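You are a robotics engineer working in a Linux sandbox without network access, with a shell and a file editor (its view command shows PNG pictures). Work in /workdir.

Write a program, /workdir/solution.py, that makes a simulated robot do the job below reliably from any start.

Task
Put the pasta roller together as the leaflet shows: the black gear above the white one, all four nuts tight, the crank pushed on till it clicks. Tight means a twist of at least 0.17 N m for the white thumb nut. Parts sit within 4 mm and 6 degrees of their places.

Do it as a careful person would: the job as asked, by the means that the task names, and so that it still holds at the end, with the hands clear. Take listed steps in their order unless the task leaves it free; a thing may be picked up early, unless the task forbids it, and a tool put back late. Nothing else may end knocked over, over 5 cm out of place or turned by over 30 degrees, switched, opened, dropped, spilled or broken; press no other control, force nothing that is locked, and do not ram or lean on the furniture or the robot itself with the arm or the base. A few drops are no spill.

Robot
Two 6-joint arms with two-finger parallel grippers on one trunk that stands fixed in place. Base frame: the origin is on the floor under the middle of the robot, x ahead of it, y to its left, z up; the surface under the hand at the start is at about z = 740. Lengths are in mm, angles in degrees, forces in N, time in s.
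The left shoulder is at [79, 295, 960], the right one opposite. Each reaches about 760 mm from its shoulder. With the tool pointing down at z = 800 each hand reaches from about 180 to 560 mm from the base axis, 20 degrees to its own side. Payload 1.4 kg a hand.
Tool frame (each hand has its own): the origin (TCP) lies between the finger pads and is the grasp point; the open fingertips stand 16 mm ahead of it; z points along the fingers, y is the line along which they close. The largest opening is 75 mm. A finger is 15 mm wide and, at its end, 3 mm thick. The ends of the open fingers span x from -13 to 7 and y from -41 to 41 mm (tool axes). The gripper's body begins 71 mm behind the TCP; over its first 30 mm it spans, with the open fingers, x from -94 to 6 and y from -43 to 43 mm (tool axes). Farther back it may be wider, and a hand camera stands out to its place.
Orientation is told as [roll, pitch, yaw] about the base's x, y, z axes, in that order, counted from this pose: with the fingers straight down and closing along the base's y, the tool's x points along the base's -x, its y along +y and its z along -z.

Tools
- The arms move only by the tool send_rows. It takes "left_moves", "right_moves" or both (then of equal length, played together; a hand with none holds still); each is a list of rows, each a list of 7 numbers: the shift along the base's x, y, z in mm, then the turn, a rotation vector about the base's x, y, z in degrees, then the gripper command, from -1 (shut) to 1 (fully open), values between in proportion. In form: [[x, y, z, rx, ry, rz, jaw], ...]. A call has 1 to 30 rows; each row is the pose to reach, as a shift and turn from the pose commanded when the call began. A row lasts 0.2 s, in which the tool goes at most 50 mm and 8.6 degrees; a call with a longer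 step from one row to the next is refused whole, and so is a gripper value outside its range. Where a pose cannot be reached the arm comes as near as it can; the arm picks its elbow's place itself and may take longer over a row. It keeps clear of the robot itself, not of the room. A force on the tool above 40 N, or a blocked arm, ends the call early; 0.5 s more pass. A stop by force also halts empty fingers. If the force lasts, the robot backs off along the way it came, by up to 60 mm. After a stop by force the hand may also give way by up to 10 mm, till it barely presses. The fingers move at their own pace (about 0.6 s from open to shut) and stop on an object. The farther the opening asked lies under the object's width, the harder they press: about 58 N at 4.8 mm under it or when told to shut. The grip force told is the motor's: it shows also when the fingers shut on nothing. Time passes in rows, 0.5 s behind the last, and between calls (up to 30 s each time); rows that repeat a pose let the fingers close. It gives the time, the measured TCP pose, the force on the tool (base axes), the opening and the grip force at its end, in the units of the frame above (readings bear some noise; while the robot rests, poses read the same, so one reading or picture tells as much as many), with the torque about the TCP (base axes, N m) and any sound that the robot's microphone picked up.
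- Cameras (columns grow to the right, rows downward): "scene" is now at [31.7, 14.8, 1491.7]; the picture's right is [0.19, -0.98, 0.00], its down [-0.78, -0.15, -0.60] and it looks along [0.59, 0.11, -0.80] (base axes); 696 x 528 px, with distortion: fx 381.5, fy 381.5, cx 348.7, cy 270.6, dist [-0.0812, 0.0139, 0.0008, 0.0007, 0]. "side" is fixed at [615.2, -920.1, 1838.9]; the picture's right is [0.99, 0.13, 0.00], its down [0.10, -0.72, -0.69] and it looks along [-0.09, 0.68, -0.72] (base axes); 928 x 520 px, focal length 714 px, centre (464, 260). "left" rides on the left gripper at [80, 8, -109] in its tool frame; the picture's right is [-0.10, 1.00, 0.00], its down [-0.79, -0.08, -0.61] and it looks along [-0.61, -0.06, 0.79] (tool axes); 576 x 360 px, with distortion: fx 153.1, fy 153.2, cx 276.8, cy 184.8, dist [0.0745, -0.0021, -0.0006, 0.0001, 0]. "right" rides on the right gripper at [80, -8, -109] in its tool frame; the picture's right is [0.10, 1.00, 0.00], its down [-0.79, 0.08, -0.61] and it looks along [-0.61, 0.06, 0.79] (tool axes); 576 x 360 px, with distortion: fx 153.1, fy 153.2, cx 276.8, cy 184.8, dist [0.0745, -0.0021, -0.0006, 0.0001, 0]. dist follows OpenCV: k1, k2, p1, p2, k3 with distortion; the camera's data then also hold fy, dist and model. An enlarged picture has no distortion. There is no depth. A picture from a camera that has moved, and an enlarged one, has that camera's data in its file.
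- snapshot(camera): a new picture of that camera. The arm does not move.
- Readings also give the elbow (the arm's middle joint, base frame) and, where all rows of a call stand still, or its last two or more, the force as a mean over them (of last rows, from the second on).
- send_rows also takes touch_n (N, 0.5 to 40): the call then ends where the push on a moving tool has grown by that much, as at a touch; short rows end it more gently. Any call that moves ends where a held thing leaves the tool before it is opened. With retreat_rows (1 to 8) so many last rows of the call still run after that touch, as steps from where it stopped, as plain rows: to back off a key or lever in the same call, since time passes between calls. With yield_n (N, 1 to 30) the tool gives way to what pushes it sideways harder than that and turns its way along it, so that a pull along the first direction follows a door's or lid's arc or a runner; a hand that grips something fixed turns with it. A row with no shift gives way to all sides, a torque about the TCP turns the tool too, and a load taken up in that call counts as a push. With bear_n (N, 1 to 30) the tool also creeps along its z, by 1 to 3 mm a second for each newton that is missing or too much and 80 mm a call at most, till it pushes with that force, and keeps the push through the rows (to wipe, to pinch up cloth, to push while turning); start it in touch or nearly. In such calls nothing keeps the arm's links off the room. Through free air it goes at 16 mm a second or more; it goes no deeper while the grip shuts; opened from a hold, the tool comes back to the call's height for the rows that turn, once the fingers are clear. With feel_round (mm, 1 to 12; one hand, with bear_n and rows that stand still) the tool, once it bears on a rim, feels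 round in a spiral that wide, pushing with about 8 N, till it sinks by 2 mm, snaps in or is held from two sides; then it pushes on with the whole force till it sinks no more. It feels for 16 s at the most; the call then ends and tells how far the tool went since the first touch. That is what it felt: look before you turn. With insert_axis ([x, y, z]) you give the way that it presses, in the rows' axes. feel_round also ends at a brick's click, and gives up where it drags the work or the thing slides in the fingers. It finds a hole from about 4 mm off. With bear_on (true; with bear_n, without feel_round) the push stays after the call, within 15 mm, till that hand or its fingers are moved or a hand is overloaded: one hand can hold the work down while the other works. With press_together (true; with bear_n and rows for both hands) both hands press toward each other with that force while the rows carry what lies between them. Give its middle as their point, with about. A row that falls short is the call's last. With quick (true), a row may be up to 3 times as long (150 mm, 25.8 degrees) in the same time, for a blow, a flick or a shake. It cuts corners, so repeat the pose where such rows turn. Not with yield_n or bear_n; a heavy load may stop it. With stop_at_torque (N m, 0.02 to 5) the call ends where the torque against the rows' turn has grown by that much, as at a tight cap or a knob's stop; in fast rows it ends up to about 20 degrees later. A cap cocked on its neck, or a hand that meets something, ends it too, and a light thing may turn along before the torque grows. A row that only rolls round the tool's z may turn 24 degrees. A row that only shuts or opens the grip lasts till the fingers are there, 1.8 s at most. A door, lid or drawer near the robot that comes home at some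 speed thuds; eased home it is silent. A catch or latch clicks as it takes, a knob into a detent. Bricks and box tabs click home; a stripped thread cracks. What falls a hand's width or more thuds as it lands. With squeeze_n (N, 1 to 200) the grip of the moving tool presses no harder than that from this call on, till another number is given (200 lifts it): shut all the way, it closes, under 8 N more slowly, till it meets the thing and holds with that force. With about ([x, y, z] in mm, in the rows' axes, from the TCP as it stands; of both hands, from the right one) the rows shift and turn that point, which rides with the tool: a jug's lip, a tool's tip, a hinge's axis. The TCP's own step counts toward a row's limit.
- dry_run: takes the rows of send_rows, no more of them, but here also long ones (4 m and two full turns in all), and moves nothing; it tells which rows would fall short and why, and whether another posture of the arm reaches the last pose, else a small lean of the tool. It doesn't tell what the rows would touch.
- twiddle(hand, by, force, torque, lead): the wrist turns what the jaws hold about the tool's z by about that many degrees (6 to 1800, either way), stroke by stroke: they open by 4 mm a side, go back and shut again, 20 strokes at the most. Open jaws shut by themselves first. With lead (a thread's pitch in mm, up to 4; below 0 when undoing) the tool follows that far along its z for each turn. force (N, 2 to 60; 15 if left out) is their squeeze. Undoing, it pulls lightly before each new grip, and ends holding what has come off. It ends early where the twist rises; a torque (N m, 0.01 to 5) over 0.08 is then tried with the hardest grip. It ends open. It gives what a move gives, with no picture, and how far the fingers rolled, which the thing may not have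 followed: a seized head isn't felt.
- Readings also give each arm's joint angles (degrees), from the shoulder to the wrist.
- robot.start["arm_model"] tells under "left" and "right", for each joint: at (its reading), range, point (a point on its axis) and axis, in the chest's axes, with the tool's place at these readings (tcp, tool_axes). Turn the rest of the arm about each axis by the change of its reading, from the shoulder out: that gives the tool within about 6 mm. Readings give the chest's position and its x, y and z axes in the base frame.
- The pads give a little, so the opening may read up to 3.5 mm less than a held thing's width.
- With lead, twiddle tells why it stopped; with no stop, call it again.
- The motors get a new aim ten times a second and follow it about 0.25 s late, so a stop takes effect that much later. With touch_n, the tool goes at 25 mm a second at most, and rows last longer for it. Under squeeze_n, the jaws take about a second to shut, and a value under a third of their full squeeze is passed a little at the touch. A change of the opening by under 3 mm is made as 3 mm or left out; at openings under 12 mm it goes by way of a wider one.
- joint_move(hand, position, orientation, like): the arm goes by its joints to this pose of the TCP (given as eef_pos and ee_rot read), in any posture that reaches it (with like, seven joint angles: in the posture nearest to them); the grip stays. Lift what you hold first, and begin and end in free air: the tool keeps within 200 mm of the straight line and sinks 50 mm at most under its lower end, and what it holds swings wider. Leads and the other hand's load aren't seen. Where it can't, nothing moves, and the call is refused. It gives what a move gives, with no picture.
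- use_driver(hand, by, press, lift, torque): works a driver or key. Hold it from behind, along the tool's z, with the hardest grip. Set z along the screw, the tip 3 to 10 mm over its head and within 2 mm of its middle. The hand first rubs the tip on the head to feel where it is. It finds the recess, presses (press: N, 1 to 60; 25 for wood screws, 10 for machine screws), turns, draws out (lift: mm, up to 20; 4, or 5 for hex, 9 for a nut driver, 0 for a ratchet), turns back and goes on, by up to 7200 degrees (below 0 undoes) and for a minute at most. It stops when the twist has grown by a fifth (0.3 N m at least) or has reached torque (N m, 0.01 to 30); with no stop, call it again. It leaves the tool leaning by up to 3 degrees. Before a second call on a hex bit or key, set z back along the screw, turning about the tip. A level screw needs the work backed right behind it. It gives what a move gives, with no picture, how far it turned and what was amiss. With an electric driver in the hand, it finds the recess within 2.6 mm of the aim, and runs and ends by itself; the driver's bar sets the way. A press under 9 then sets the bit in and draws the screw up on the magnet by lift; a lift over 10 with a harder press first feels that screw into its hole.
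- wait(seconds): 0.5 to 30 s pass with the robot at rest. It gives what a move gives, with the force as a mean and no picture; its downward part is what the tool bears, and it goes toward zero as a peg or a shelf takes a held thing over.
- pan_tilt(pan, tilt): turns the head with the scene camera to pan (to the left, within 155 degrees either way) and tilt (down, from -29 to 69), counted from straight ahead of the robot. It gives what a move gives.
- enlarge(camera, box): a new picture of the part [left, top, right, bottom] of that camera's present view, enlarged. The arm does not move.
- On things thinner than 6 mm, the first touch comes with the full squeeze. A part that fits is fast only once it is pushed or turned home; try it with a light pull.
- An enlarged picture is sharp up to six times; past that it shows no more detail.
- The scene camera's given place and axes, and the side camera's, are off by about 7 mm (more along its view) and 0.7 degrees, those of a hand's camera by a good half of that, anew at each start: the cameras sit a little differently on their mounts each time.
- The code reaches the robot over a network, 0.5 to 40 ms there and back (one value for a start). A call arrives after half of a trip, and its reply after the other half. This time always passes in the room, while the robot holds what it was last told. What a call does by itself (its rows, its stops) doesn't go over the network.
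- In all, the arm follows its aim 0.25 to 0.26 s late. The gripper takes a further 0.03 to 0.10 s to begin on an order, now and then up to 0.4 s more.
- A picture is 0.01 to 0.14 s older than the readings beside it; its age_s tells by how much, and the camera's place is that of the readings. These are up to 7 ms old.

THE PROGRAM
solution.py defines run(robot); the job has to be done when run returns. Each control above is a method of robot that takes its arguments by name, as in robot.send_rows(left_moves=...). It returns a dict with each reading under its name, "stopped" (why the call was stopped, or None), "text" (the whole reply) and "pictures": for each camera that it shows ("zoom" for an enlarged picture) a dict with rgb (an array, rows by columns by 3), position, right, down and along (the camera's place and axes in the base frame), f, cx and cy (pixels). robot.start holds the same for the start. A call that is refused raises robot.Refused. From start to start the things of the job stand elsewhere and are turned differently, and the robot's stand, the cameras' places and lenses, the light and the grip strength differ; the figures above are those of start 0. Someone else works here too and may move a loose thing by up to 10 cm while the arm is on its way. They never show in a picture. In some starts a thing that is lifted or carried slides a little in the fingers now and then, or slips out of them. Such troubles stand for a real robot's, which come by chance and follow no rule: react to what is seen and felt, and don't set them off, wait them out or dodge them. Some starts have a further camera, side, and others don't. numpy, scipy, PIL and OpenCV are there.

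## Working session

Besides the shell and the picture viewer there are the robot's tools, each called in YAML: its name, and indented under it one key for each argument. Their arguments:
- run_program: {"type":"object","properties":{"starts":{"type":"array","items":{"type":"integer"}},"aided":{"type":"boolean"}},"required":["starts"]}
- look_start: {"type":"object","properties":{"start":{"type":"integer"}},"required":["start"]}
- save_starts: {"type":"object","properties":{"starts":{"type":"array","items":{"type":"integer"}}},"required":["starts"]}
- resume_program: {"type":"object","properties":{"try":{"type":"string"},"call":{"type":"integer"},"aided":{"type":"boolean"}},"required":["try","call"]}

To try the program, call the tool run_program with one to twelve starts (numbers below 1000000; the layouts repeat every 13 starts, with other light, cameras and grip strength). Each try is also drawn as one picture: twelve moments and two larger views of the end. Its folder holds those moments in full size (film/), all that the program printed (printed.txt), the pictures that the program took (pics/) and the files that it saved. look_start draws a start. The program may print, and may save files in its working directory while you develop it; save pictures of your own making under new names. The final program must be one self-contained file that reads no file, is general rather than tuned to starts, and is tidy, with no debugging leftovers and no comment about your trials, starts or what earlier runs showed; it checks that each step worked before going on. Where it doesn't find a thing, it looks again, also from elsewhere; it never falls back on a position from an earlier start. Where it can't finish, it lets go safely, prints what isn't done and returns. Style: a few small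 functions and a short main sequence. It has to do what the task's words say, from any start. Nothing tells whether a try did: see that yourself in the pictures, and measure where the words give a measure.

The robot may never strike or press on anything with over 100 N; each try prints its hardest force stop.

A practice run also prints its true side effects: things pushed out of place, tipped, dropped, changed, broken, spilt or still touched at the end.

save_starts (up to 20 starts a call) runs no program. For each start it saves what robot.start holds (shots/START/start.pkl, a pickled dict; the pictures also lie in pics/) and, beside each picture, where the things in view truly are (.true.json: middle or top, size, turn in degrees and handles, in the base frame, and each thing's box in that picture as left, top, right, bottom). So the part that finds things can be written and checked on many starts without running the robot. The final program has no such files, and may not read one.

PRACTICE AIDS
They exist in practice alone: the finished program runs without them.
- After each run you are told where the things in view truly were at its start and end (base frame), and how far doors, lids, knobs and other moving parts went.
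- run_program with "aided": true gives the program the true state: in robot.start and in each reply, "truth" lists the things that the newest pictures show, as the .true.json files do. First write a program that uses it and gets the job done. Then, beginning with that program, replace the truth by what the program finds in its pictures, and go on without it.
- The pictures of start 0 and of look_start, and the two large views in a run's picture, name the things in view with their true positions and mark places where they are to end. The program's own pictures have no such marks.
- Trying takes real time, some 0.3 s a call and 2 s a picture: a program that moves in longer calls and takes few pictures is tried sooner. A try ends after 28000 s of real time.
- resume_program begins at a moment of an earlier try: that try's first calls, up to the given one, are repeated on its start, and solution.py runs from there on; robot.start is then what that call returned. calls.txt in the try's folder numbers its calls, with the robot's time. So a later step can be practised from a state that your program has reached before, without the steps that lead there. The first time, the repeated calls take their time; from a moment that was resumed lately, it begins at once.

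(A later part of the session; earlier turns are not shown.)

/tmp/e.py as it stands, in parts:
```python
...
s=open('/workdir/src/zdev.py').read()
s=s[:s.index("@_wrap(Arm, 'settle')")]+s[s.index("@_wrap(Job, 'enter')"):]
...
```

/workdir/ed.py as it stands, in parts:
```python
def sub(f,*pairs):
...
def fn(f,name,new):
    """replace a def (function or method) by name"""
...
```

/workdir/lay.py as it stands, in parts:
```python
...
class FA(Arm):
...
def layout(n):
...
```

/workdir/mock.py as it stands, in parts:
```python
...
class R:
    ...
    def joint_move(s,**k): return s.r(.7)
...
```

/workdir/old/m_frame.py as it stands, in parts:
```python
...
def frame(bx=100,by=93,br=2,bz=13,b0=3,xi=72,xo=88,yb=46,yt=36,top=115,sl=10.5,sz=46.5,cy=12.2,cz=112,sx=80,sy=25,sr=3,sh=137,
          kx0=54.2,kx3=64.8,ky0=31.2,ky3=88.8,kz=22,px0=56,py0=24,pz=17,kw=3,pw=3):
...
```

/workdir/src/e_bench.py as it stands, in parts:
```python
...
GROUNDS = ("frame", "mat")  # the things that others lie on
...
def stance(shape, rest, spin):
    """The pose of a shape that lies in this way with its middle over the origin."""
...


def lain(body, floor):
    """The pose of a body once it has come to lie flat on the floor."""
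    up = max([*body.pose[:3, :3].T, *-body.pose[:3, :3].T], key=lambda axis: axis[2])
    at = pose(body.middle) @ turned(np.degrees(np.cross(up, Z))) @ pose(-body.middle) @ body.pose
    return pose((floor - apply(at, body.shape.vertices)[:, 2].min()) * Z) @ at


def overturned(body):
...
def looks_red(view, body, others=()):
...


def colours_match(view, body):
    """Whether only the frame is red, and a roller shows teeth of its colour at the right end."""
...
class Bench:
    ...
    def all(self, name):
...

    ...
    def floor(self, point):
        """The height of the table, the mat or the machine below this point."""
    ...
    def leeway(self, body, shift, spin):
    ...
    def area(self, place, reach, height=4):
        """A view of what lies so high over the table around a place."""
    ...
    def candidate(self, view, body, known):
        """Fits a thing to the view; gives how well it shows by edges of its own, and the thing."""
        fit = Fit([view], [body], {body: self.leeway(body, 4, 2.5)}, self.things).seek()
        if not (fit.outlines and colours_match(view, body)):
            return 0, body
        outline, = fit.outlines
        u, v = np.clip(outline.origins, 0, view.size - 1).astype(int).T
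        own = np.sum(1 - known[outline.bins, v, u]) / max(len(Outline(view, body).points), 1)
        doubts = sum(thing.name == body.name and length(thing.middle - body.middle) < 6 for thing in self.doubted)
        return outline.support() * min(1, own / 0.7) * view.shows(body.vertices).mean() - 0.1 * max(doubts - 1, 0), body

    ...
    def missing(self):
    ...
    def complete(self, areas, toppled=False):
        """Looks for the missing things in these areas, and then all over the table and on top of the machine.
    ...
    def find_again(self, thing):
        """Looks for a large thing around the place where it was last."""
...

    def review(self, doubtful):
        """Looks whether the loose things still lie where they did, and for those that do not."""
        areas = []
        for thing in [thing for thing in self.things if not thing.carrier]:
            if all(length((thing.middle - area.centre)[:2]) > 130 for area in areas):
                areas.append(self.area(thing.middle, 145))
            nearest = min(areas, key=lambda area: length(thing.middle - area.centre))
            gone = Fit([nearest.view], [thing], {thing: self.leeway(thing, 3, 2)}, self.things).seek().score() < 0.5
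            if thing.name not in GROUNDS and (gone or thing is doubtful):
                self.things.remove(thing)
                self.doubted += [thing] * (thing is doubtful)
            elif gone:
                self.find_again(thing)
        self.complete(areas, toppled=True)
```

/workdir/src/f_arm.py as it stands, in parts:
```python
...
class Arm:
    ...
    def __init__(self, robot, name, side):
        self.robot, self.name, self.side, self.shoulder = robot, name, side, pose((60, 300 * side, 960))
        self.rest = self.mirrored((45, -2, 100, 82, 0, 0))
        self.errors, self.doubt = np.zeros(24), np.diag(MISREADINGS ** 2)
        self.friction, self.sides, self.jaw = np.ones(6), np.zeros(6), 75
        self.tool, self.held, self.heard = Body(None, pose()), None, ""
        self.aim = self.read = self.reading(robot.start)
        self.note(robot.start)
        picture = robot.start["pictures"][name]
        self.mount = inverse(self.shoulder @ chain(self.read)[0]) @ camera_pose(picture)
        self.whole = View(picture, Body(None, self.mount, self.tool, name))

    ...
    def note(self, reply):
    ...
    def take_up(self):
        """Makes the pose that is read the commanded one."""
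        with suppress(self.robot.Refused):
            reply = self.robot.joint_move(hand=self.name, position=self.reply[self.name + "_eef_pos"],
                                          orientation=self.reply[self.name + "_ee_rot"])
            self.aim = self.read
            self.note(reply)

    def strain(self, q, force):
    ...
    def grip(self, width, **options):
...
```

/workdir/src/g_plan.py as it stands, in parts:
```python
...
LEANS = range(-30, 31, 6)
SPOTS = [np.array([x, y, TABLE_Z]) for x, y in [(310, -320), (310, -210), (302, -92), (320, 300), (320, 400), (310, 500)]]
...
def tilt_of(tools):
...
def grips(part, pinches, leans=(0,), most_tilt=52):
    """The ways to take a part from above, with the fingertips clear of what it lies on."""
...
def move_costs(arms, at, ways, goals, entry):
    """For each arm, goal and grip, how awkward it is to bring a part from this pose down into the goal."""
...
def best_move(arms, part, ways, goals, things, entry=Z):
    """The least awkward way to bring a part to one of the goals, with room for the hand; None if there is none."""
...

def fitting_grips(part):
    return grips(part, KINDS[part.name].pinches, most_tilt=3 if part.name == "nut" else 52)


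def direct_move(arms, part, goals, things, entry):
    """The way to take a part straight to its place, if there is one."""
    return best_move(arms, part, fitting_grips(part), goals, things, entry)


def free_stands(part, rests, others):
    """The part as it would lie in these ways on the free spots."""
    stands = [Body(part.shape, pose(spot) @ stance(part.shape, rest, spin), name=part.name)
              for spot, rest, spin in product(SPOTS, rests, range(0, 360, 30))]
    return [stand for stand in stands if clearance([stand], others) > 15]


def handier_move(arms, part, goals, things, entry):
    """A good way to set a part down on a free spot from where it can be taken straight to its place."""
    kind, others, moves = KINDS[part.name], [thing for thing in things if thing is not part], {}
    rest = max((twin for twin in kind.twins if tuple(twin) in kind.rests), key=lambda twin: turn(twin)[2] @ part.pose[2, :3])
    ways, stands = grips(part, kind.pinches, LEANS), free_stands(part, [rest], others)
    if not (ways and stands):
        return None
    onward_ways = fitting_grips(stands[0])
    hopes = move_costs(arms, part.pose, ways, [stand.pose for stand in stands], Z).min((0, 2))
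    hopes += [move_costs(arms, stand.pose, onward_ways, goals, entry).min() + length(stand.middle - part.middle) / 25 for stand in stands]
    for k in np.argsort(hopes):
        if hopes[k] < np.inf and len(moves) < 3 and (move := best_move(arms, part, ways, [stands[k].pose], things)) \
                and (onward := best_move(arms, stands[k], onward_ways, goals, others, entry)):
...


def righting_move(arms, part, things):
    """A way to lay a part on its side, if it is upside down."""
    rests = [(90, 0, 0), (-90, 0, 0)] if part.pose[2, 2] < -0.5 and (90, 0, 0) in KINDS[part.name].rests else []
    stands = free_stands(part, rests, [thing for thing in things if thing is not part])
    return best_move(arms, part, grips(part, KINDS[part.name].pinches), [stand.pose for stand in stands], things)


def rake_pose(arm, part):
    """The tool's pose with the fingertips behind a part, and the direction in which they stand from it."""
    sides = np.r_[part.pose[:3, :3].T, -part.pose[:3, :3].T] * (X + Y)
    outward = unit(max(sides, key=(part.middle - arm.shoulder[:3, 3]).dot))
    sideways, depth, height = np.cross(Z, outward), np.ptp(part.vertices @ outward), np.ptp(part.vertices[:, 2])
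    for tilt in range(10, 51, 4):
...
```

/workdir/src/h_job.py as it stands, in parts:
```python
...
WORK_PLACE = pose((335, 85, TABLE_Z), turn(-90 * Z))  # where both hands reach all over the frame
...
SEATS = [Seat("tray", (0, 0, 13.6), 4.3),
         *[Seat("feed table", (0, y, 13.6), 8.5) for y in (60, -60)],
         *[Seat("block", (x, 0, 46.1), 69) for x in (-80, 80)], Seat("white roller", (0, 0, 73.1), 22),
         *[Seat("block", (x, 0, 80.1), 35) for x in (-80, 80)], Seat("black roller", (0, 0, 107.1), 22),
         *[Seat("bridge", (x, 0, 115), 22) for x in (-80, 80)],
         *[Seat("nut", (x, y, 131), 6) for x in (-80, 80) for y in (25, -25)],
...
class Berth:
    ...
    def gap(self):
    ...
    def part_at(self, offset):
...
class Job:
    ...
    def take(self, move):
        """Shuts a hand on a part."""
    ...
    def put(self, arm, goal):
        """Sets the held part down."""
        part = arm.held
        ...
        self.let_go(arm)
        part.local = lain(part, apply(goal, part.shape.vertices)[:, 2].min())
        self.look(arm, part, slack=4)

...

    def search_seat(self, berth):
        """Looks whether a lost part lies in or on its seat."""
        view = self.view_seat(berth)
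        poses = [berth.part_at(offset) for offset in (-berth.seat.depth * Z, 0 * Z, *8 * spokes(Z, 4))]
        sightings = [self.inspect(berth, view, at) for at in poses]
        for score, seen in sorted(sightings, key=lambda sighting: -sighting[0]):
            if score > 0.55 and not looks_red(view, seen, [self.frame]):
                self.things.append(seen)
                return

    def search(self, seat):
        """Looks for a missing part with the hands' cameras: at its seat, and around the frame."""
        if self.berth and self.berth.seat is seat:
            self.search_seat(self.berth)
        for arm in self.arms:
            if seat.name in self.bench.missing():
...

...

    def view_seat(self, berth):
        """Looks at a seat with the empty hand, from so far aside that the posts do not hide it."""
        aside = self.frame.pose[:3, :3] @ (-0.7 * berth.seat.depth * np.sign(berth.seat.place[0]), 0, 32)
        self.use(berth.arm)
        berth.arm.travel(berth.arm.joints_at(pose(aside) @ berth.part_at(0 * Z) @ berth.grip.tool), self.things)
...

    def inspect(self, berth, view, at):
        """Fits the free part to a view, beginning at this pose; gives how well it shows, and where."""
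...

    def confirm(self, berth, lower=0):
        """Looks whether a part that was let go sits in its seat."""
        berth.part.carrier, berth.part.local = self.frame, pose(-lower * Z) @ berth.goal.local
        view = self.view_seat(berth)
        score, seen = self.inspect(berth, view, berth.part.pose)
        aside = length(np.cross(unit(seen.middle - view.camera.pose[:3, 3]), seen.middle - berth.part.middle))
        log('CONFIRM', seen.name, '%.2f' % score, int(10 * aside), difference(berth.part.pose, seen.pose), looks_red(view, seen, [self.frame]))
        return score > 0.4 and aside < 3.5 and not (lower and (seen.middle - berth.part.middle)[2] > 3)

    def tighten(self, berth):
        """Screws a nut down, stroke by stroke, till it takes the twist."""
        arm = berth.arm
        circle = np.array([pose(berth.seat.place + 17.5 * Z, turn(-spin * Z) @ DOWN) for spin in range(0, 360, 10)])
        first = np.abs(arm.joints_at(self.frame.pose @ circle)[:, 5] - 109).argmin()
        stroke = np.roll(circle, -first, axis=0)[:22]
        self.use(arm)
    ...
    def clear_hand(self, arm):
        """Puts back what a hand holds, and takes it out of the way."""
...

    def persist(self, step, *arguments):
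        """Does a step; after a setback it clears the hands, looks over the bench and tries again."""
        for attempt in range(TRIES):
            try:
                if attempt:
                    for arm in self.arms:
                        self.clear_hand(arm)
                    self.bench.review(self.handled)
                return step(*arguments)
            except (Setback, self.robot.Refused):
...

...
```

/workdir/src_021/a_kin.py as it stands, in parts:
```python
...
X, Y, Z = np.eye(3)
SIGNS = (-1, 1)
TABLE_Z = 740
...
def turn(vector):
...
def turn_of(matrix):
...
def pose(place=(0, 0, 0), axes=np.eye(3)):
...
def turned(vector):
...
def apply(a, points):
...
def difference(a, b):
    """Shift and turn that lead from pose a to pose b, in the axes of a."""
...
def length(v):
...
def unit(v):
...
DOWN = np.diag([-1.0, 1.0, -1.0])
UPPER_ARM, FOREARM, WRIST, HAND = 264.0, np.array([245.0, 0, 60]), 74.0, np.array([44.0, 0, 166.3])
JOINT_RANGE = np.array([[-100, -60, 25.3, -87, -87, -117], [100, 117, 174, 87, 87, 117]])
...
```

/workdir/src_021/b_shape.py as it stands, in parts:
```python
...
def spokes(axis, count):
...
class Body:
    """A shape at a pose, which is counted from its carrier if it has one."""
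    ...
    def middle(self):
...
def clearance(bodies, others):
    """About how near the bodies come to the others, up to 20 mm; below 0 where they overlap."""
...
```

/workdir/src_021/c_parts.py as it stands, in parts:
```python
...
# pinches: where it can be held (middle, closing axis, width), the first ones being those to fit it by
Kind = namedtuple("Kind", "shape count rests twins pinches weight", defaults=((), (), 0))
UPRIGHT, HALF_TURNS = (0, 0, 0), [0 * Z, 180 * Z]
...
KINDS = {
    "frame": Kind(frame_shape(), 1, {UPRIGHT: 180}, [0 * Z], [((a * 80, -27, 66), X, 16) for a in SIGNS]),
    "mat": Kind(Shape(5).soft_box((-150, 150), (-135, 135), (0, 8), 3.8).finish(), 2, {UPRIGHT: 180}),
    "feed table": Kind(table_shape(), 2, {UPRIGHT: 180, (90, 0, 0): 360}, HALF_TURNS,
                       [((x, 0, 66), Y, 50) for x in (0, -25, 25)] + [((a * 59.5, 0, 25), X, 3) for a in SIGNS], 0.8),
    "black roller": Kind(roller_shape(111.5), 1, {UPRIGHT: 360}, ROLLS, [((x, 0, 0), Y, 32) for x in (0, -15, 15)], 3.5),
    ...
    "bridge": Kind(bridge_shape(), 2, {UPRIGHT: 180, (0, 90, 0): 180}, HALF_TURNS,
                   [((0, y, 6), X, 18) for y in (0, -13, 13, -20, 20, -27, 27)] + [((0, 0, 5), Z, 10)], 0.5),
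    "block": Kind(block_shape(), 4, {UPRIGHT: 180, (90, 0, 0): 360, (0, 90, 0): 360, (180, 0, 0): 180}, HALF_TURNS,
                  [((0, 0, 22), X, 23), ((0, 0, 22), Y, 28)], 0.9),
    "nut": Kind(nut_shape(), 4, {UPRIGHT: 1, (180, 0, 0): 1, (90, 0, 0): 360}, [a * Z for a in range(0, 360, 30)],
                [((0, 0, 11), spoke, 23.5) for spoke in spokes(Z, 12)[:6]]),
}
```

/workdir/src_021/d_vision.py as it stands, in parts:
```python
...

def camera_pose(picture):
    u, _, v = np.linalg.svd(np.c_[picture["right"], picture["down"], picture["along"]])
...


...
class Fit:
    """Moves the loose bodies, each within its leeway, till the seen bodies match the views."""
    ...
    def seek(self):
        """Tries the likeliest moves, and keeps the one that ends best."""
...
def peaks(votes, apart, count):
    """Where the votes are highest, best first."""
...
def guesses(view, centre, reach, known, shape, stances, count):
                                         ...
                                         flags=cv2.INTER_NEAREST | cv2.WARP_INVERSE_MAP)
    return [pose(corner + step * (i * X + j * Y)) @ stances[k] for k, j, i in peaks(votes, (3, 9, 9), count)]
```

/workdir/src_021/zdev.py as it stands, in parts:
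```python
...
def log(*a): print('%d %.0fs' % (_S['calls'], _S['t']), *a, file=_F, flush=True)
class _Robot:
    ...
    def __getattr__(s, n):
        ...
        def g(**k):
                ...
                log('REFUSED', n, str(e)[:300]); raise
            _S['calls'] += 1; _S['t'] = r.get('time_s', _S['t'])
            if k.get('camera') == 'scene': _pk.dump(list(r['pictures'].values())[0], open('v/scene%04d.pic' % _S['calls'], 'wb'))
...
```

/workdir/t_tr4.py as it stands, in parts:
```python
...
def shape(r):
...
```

```bash
cd /workdir && python - <<'E'
from ed import *
sub('f_arm.py','''        with suppress(self.robot.Refused):
            reply = self.robot.joint_move(hand=self.name, position=self.reply[self.name + "_eef_pos"],
                                          orientation=self.reply[self.name + "_ee_rot"])
            self.aim = self.read
            self.note(reply)
''','''        self.aim = self.read
        with suppress(self.robot.Refused):
            self.note(self.robot.joint_move(hand=self.name, position=self.reply[self.name + "_eef_pos"],
                                            orientation=self.reply[self.name + "_ee_rot"]))
''','pose((60, 300 * side, 960))','pose(SHOULDERS[side])')
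sub('a_kin.py','''UPPER_ARM, FOREARM''' + ''', WRIST, HAND =''','''SHOULDERS = {side: np.array([60, 300 * side, 960]) for side in SIGNS}
UPPER_ARM, FOREARM, WRIST, HAND =''')
sub('e_bench.py','''        fit = Fit([view], [body], {body: self.leeway(body, 4, 2.5)}, self.things).seek()
        if not (fit.outlines and colours_match(view, body)):
''','''        fit = Fit([view], [body], {body: self.leeway(body, 4, 2.5)}, self.things).seek()
        if not (fit.outlines and colours_match(view, body)):
''')
sub('d_vision.py','''    return [pose(corner + step * (i * X + j * Y)) @ stances[k] for k, j, i in peaks(votes, (3, 9, 9), count)]''',
'''    places = corner + step * np.stack(np.meshgrid(range(size), range(size)), -1) @ [X, Y]
    votes *= np.any([length(places - shoulder) < WORK_REACH for shoulder in SHOULDERS.values()], axis=0)
    return [pose(places[j, i]) @ stances[k] for k, j, i in peaks(votes, (3, 9, 9), count)]''',
'''def camera_pose(picture):''','''WORK_REACH = 725  # from a shoulder; beyond it stands the leaflet with its drawings of the parts


def camera_pose(picture):''')
fn('e_bench.py','lain','''
def lain(body, floor):
    """The pose of a body once it has come to lie flat on the floor."""
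    tilt = np.cross(max([*body.pose[:3, :3].T, *-body.pose[:3, :3].T], key=Z.dot), Z)
    at = pose(body.middle) @ turned(unit(tilt) * np.degrees(np.arcsin(length(tilt)))) @ pose(-body.middle) @ body.pose
    return pose((floor - apply(at, body.shape.vertices)[:, 2].min()) * Z) @ at
''')
fn('e_bench.py','review','''
    def review(self, doubtful):
        """Forgets the loose things that no longer lie where they did; gives the areas that it looked at."""
        areas = []
        for thing in [thing for thing in self.things if not thing.carrier]:
            if all(length((thing.middle - area.centre)[:2]) > 130 for area in areas):
                areas.append(self.area(thing.middle, 145))
            nearest = min(areas, key=lambda area: length(thing.middle - area.centre))
            gone = Fit([nearest.view], [thing], {thing: self.leeway(thing, 3, 2)}, self.things).seek().score() < 0.5
            if thing.name not in GROUNDS and (gone or thing is doubtful):
                self.things.remove(thing)
                self.doubted += [thing] * (thing is doubtful)
            elif gone:
                self.find_again(thing)
        return areas
''')
fn('g_plan.py','fitting_grips','''
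def fitting_grips(part):
    return grips(part, KINDS[part.name].pinches, most_tilt=3 if part.name == "nut" else 52)
''')
fn('g_plan.py','handier_move','''
def staging_move(arms, part, rest, onward_grips, goals, things, entry=Z):
    """A good way to lay a part on a free spot from where it can be taken straight to one of the goals."""
    others, moves = [thing for thing in things if thing is not part], {}
    ways, stands = grips(part, KINDS[part.name].pinches, LEANS), free_stands(part, rest, others)
    if not (ways and stands and goals and (onward_ways := onward_grips(stands[0]))):
        return None
    hopes = move_costs(arms, part.pose, ways, [stand.pose for stand in stands], Z).min((0, 2))
    hopes += [move_costs(arms, stand.pose, onward_ways, goals, entry).min() + length(stand.middle - part.middle) / 25 for stand in stands]
    for k in np.argsort(hopes):
        if hopes[k] < np.inf and len(moves) < 3 and (move := best_move(arms, part, ways, [stands[k].pose], things)) \\
                and (onward := best_move(arms, stands[k], onward_ways, goals, others, entry)):
            moves[move.cost + onward.cost] = move
    return moves[min(moves)] if moves else None


def handier_move(arms, part, goals, things, entry):
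    """A way to stand a part where it can be taken to its place."""
    kind = KINDS[part.name]
    rest = max((twin for twin in kind.twins if tuple(twin) in kind.rests), key=lambda twin: turn(twin)[2] @ part.pose[2, :3])
    return staging_move(arms, part, rest, fitting_grips, goals, things, entry)
''')
fn('g_plan.py','righting_move','''
def righting_move(arms, part, things):
    """A way to tip a toppled part so far that it falls over toward upright, or to lay it where that can be done."""
    kind, others = KINDS[part.name], [thing for thing in things if thing is not part]
    if part.pose[2, 2] > 0.5 or not kind.tipping:
        return None
    axis = unit(np.cross(part.pose[:3, 1 if part.pose[2, 2] < -0.5 else 2], Z))
    stands = free_stands(part, turn_of(turned(kind.tipping * axis) @ lain(part, 0)), others)
    goals, square_grips = [pose(4 * Z) @ stand.pose for stand in stands], partial(grips, pinches=kind.pinches)
    return (best_move(arms, part, square_grips(part), goals, things)
            or staging_move(arms, part, turn_of(lain(part, 0)), square_grips, goals, things))
''')
fn('g_plan.py','free_stands','''
def free_stands(part, rest, others):
    """The part as it would lie in this way on the free spots."""
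    stands = [Body(part.shape, pose(spot) @ stance(part.shape, rest, spin), name=part.name)
              for spot, spin in product(SPOTS, range(0, 360, 30))]
    return [stand for stand in stands if clearance([stand], others) > 15]
''')
sub('c_parts.py','''Kind = namedtuple("Kind", "shape count rests twins pinches weight", defaults=((), (), 0))''',
'''# weight: in N; tipping: the turn after which it falls from its side onto its foot
Kind = namedtuple("Kind", "shape count rests twins pinches weight tipping", defaults=((), (), 0, 0))''',
'for a in SIGNS], 0.8)','for a in SIGNS], 0.8, 78)','[((0, 0, 5), Z, 10)], 0.5)','[((0, 0, 5), Z, 10)], 0.5, 50)','Y, 28)], 0.9)','Y, 28)], 0.9, 75)','spokes(Z, 12)[:6]])','spokes(Z, 12)[:6]], 0, 75)')
fn('h_job.py','search_seat','''
    def search_seat(self, berth):
        """Looks whether a lost part lies in or on its seat."""
        view = self.view_seat(berth, 1.5)
        poses = [berth.part_at(offset) for offset in (-berth.seat.depth * Z, 0 * Z, *8 * spokes(Z, 4))]
        sightings = [self.inspect(berth, view, at) for at in poses]
        for score, seen in sorted(sightings, key=lambda sighting: -sighting[0]):
            if score > 0.55 and not looks_red(view, seen, [self.frame]):
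                berth.part.local = seen.pose
                self.things.append(berth.part)
                break
        self.clear_hand(berth.arm)
''')
sub('h_job.py','''        """Looks for a missing part with the hands' cameras: at its seat, and around the frame."""
        if self.berth and self.berth.seat is seat:
            self.search_seat(self.berth)
''','''        """Looks around the frame for a missing part, with the hands' cameras."""
''','''    def view_seat(self, berth):
        """Looks at a seat with the empty hand, from so far aside that the posts do not hide it."""
        aside = self.frame.pose[:3, :3] @ (-0.7 * berth.seat.depth * np.sign(berth.seat.place[0]), 0, 32)
''','''    def view_seat(self, berth, far):
        """Looks at a seat with the empty hand, from so far aside that the posts do not hide it."""
        aside = far * self.frame.pose[:3, :3] @ (-0.7 * berth.seat.depth * np.sign(berth.seat.place[0]), 0, 32)
''','''                if attempt:
                    for arm in self.arms:
                        self.clear_hand(arm)
                    self.bench.review(self.handled)
''','''                if attempt:
                    self.take_stock()
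''','''    def persist(self, step, *arguments):
        """Does a step; after a setback it clears the hands, looks over the bench and tries again."""
''','''    def take_stock(self):
        """Clears the hands, and looks where everything has got to."""
        for arm in self.arms:
            self.clear_hand(arm)
        areas, berth = self.bench.review(self.handled), self.berth
        if berth and berth.part not in self.things and berth.part.name in self.bench.missing() and length(berth.gap()[:2]) < 30:
            self.search_seat(berth)
        self.bench.complete(areas, toppled=True)

    def persist(self, step, *arguments):
        """Does a step, and tries again after a setback."""
''')
fn('h_job.py','confirm','''
    def confirm(self, berth, lower=0):
        """Looks whether a part that was let go sits in its seat; if in doubt, also from farther away."""
        part = berth.part
        part.carrier, part.local = self.frame, pose(-lower * Z) @ berth.goal.local
        for far in (1, 2):
            view = self.view_seat(berth, far)
            score, seen = self.inspect(berth, view, part.pose)
            offset = seen.middle - part.middle
            aside = length(np.cross(unit(seen.middle - view.camera.pose[:3, 3]), offset))
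            log('CONFIRM', seen.name, '%.2f' % score, int(10 * aside), difference(berth.part.pose, seen.pose), looks_red(view, seen, [self.frame]))
            if score > 0.4 and aside < 3.5 and not (lower and offset[2] > 3):
                return True
        return False
''')
E
cat > t_right.py <<'E'
from lay import *
arms=[FA("left",1),FA("right",-1)]; rng=np.random.default_rng(int(sys.argv[1]))
for name in sys.argv[3:]:
  for it in range(int(sys.argv[2])):
    T=layout(rng.integers(13)); F=[t for t in T if t.name=='frame'][0]; F.local=WORK_PLACE
    k=rng.choice([i for i,s in enumerate(SEATS) if s.name==name])
    for seat in SEATS[:k+1]:
        p=min((x for x in T if x.name==seat.name and not x.carrier),key=lambda x:x.middle[0])
        if seat is not SEATS[k]: p.local=pose(seat.place); p.carrier=F
    goals=[F.pose@pose(seat.place)@turned(tw) for tw in KINDS[seat.name].twins]; t=time.time(); entry=F.pose[:3,:3]@seat.axes@(seat.depth*Z)
    rests=list(KINDS[name].rests)[1:]; rest=rests[rng.integers(len(rests))]; c=p.middle
    for _ in range(100):
        p.local=pose([*c[:2]+rng.uniform(-20,20,2),748])@stance(p.shape,rest,rng.uniform(0,360))
        if clearance([p],[x for x in T if x is not p and x.name!='mat'])>2: break
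    S=[]
    for _ in range(6):
        if m:=direct_move(arms,p,goals,T,entry): S.append('DIRECT%.0f'%tilt_of(m.goal@m.grip.tool)); break
        if m:=handier_move(arms,p,goals,T,entry): S.append('handy')
        elif m:=righting_move(arms,p,T): S.append('right' if apply(m.goal,p.shape.vertices)[:,2].min()>742 else 'turn')
        else: S.append('NONE'); break
        S[-1]+='(%s %d>%d)'%(m.arm.name[0],tilt_of(p.pose@m.grip.tool),tilt_of(m.goal@m.grip.tool))
        p.local=m.goal; p.local=lain(p,740)
    print(name,rest,*S,'%.0fs'%(time.time()-t),flush=True)
E
(timeout 500 python t_right.py 1 8 block nut > /tmp/a.txt 2>&1 & timeout 500 python t_right.py 2 5 bridge "feed table" crank > /tmp/b.txt 2>&1; wait); cat /tmp/a.txt /tmp/b.txt
```

```text
block (180, 0, 0) turn(r 0>0) right(l 47>27) handy(l 48>42) DIRECT0 10s
block (0, 90, 0) handy(r 48>41) DIRECT0 3s
block (180, 0, 0) right(l 47>26) turn(l 0>0) handy(l 48>42) DIRECT0 10s
block (90, 0, 0) turn(r 0>0) handy(l 48>42) DIRECT0 20s
block (0, 90, 0) handy(l 48>41) DIRECT0 3s
block (180, 0, 0) right(r 42>32) right(r 36>39) DIRECT0 13s
block (180, 0, 0) turn(r 0>0) right(r 36>38) handy(l 47>42) DIRECT0 17s
block (0, 90, 0) turn(r 0>0) handy(l 48>41) DIRECT0 15s
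nut (90, 0, 0) DIRECT90 0s
nut (90, 0, 0) right(r 48>27) DIRECT0 11s
nut (90, 0, 0) right(r 48>27) DIRECT0 12s
nut (90, 0, 0) right(r 48>26) handy(r 0>0) DIRECT0 10s
nut (180, 0, 0) right(r 47>27) turn(r 0>0) DIRECT90 9s
nut (180, 0, 0) right(l 48>26) turn(l 0>0) right(l 36>38) DIRECT0 52s
nut (180, 0, 0) right(r 48>27) turn(r 0>0) right(r 36>38) DIRECT0 58s
nut (90, 0, 0) handy(l 42>48) DIRECT0 8s
bridge (0, 90, 0) right(l 6>50) DIRECT0 5s
bridge (0, 90, 0) turn(l 24>24) right(l 6>50) DIRECT0 14s
bridge (0, 90, 0) turn(l 18>18) right(l 6>50) DIRECT0 34s
bridge (0, 90, 0) right(l 18>52) DIRECT0 4s
bridge (0, 90, 0) turn(l 42>42) right(l 6>50) DIRECT0 20s
feed table (90, 0, 0) right(l 36>41) DIRECT0 30s
feed table (90, 0, 0) right(l 36>41) DIRECT0 27s
feed table (90, 0, 0) right(l 36>41) DIRECT0 27s
feed table (90, 0, 0) turn(l 36>36) right(l 36>41) DIRECT0 117s
feed table (90, 0, 0) turn(l 18>17) right(l 35>42) DIRECT12 89s
crank (180, 0, 0) handy(r 30>30) DIRECT0 1s
crank (180, 0, 0) handy(r 18>18) DIRECT0 2s
crank (180, 0, 0) DIRECT0 0s
crank (180, 0, 0) handy(r 6>6) DIRECT0 2s
crank (180, 0, 0) DIRECT0 0s
```

```bash
cd /workdir && python - <<'E'
from ed import *
sub('g_plan.py','''def fitting_grips(part):
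''','''def is_toppled(part):
    return KINDS[part.name].tipping > 0 and part.pose[2, 2] < 0.5


def fitting_grips(part):
''','''    return best_move(arms, part, fitting_grips(part), goals, things, entry)''','''    return None if is_toppled(part) else best_move(arms, part, fitting_grips(part), goals, things, entry)''',
'if part.pose[2, 2] > 0.5 or not kind.tipping:','if not is_toppled(part):')
sub('h_job.py','''        part.local = lain(part, apply(goal, part.shape.vertices)[:, 2].min())
''','''        foot = apply(goal, part.shape.vertices)[:, 2].min()
        part.local = lain(part, TABLE_Z if foot < TABLE_Z + 5 else foot)
''')
sub('zdev.py',"""            _S['calls'] += 1;""","""            assert _S['calls'] < _CFG.get('cap', 1000), 'cap'
            _S['calls'] += 1;""")
E
cat >> src/zexp.py <<'E'
def _topple(name, rest, lift, job):
    part = min((p for p in job.bench.all(name) if not p.carrier), key=lambda p: p.middle[0])
    others = [t for t in job.things if t is not part]
    if length((part.middle - SHOULDERS[1])[:2]) > 480 and part.middle[1] > 0:
        m = best_move(job.arms, part, grips(part, KINDS[name].pinches, LEANS), [s.pose for s in free_stands(part, UPRIGHT, others)], job.things)
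        job.take(m); job.put(m.arm, m.goal)
    m = best_move(job.arms, part, grips(part, KINDS[name].pinches), [pose(lift * Z) @ s.pose for s in free_stands(part, rest, others)], job.things)
    log('DROP topple', name, rest, bool(m))
    if m:
        with suppress(Setback):
            job.take(m); job.put(m.arm, m.goal)
        job.take_stock()
bx, by, bu, nx, nu, br, tb = (partial(_topple, *a) for a in [('block', (75, 0, 0), 4), ('block', (0, 75, 0), 4), ('block', (165, 0, 0), 4), ('nut', (82, 0, 0), 4), ('nut', (160, 0, 0), 4), ('bridge', (0, 72, 0), 9), ('feed table', (70, 0, 0), 4)])
E
python build.py && python mock.py 4 | tail -3 && python mock.py 5 0.01 | tail -3 &&  python build.py '{"fits":1,"skip":1,"cap":950,"steps":{"48":[0,1,"bx",5,"by",6,"bx","bu",8,"br",11,"park"],"49":[0,1,"tb",3,11,"nx",13,"nx","nu",14,"park"],"50":[0,1,2,3,5,6,7,8,11,"park"]},"late":1,"drop":{"50":{"block":0,"bridge":0,"white roller":0,"feed table":0}}}'; cat t_survey.py | head -20; timeout 300 python t_survey.py s 27 31 | tail
```

```text
1718 lines
calls 637 pics 80 time 998
  SB random
  SB random
calls 838 pics 90 time 1304
1885 lines
"""python t_survey.py k n: offline survey on saved pictures of all starts (share k of n)"""
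from ck import *
class Fake:
    def __init__(s,d):
        if d.startswith('runs/008'): s.P=[e['pic'] for e in pickle.load(open(d+'/log.pkl','rb')) if e['kind']=='pic']
        elif glob.glob(d+'/v/*.pic'): s.P=[pickle.load(open(p,'rb')) for p in sorted(glob.glob(d+'/v/*.pic'))[:5]]
        else:
            f=sorted(glob.glob(d+'/pics/0[01]?_scene.png'))[-1]; k=int(f.split('/')[-1][:3])
            s.P=[pic(f[:-4])]+[pic(d+'/pics/%03d_zoom'%(k+i)) for i in range(1,5) if os.path.exists(d+'/pics/%03d_zoom.png'%(k+i))]
        s.more=-4
    def pan_tilt(s,**k): pass
    def snapshot(s,camera): return {'pictures':{'scene':s.P[0]}}
    def enlarge(s,camera,box):
        W=s.P[0]; s.more+=1
        if s.more>0: raise Setback('more')
        def bx(p): k=W['f']/p['f']; h,w=p['rgb'].shape[:2]; return np.array([-p['cx'],-p['cy'],w-p['cx'],h-p['cy']])*k+[W['cx'],W['cy']]*2
        return {'pictures':{'zoom':min(s.P[1:5],key=lambda p:length(bx(p)-box))}}
D={}
for d in sorted(glob.glob('runs/008_*')+glob.glob('runs/01[3-9]_*')+glob.glob('runs/0[2-9]?_*')):
    if d.startswith('runs/008') or len(glob.glob(d+'/pics/0[01]?_scene.png'))>1: D[int(d.split('start')[1])]=d
27 48s | fra 75/42#6 M[11, 23] mat 82/62#8 fee 72/53#1 bla 75/41#1 whi 70/44#1 tra 80/46#0 cra 75/40#0 bri 84/47#1 blo 75/36#3 nut 79/38#3
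31 51s | fra 74/38#6 M[14, 83] mat 83/70#8 fee 72/53#1 bla 77/38#0 whi 69/46#5 tra 77/37#0 cra 73/25#0 bri 83/45#1 blo 73/35#3 nut 79/39#3
```

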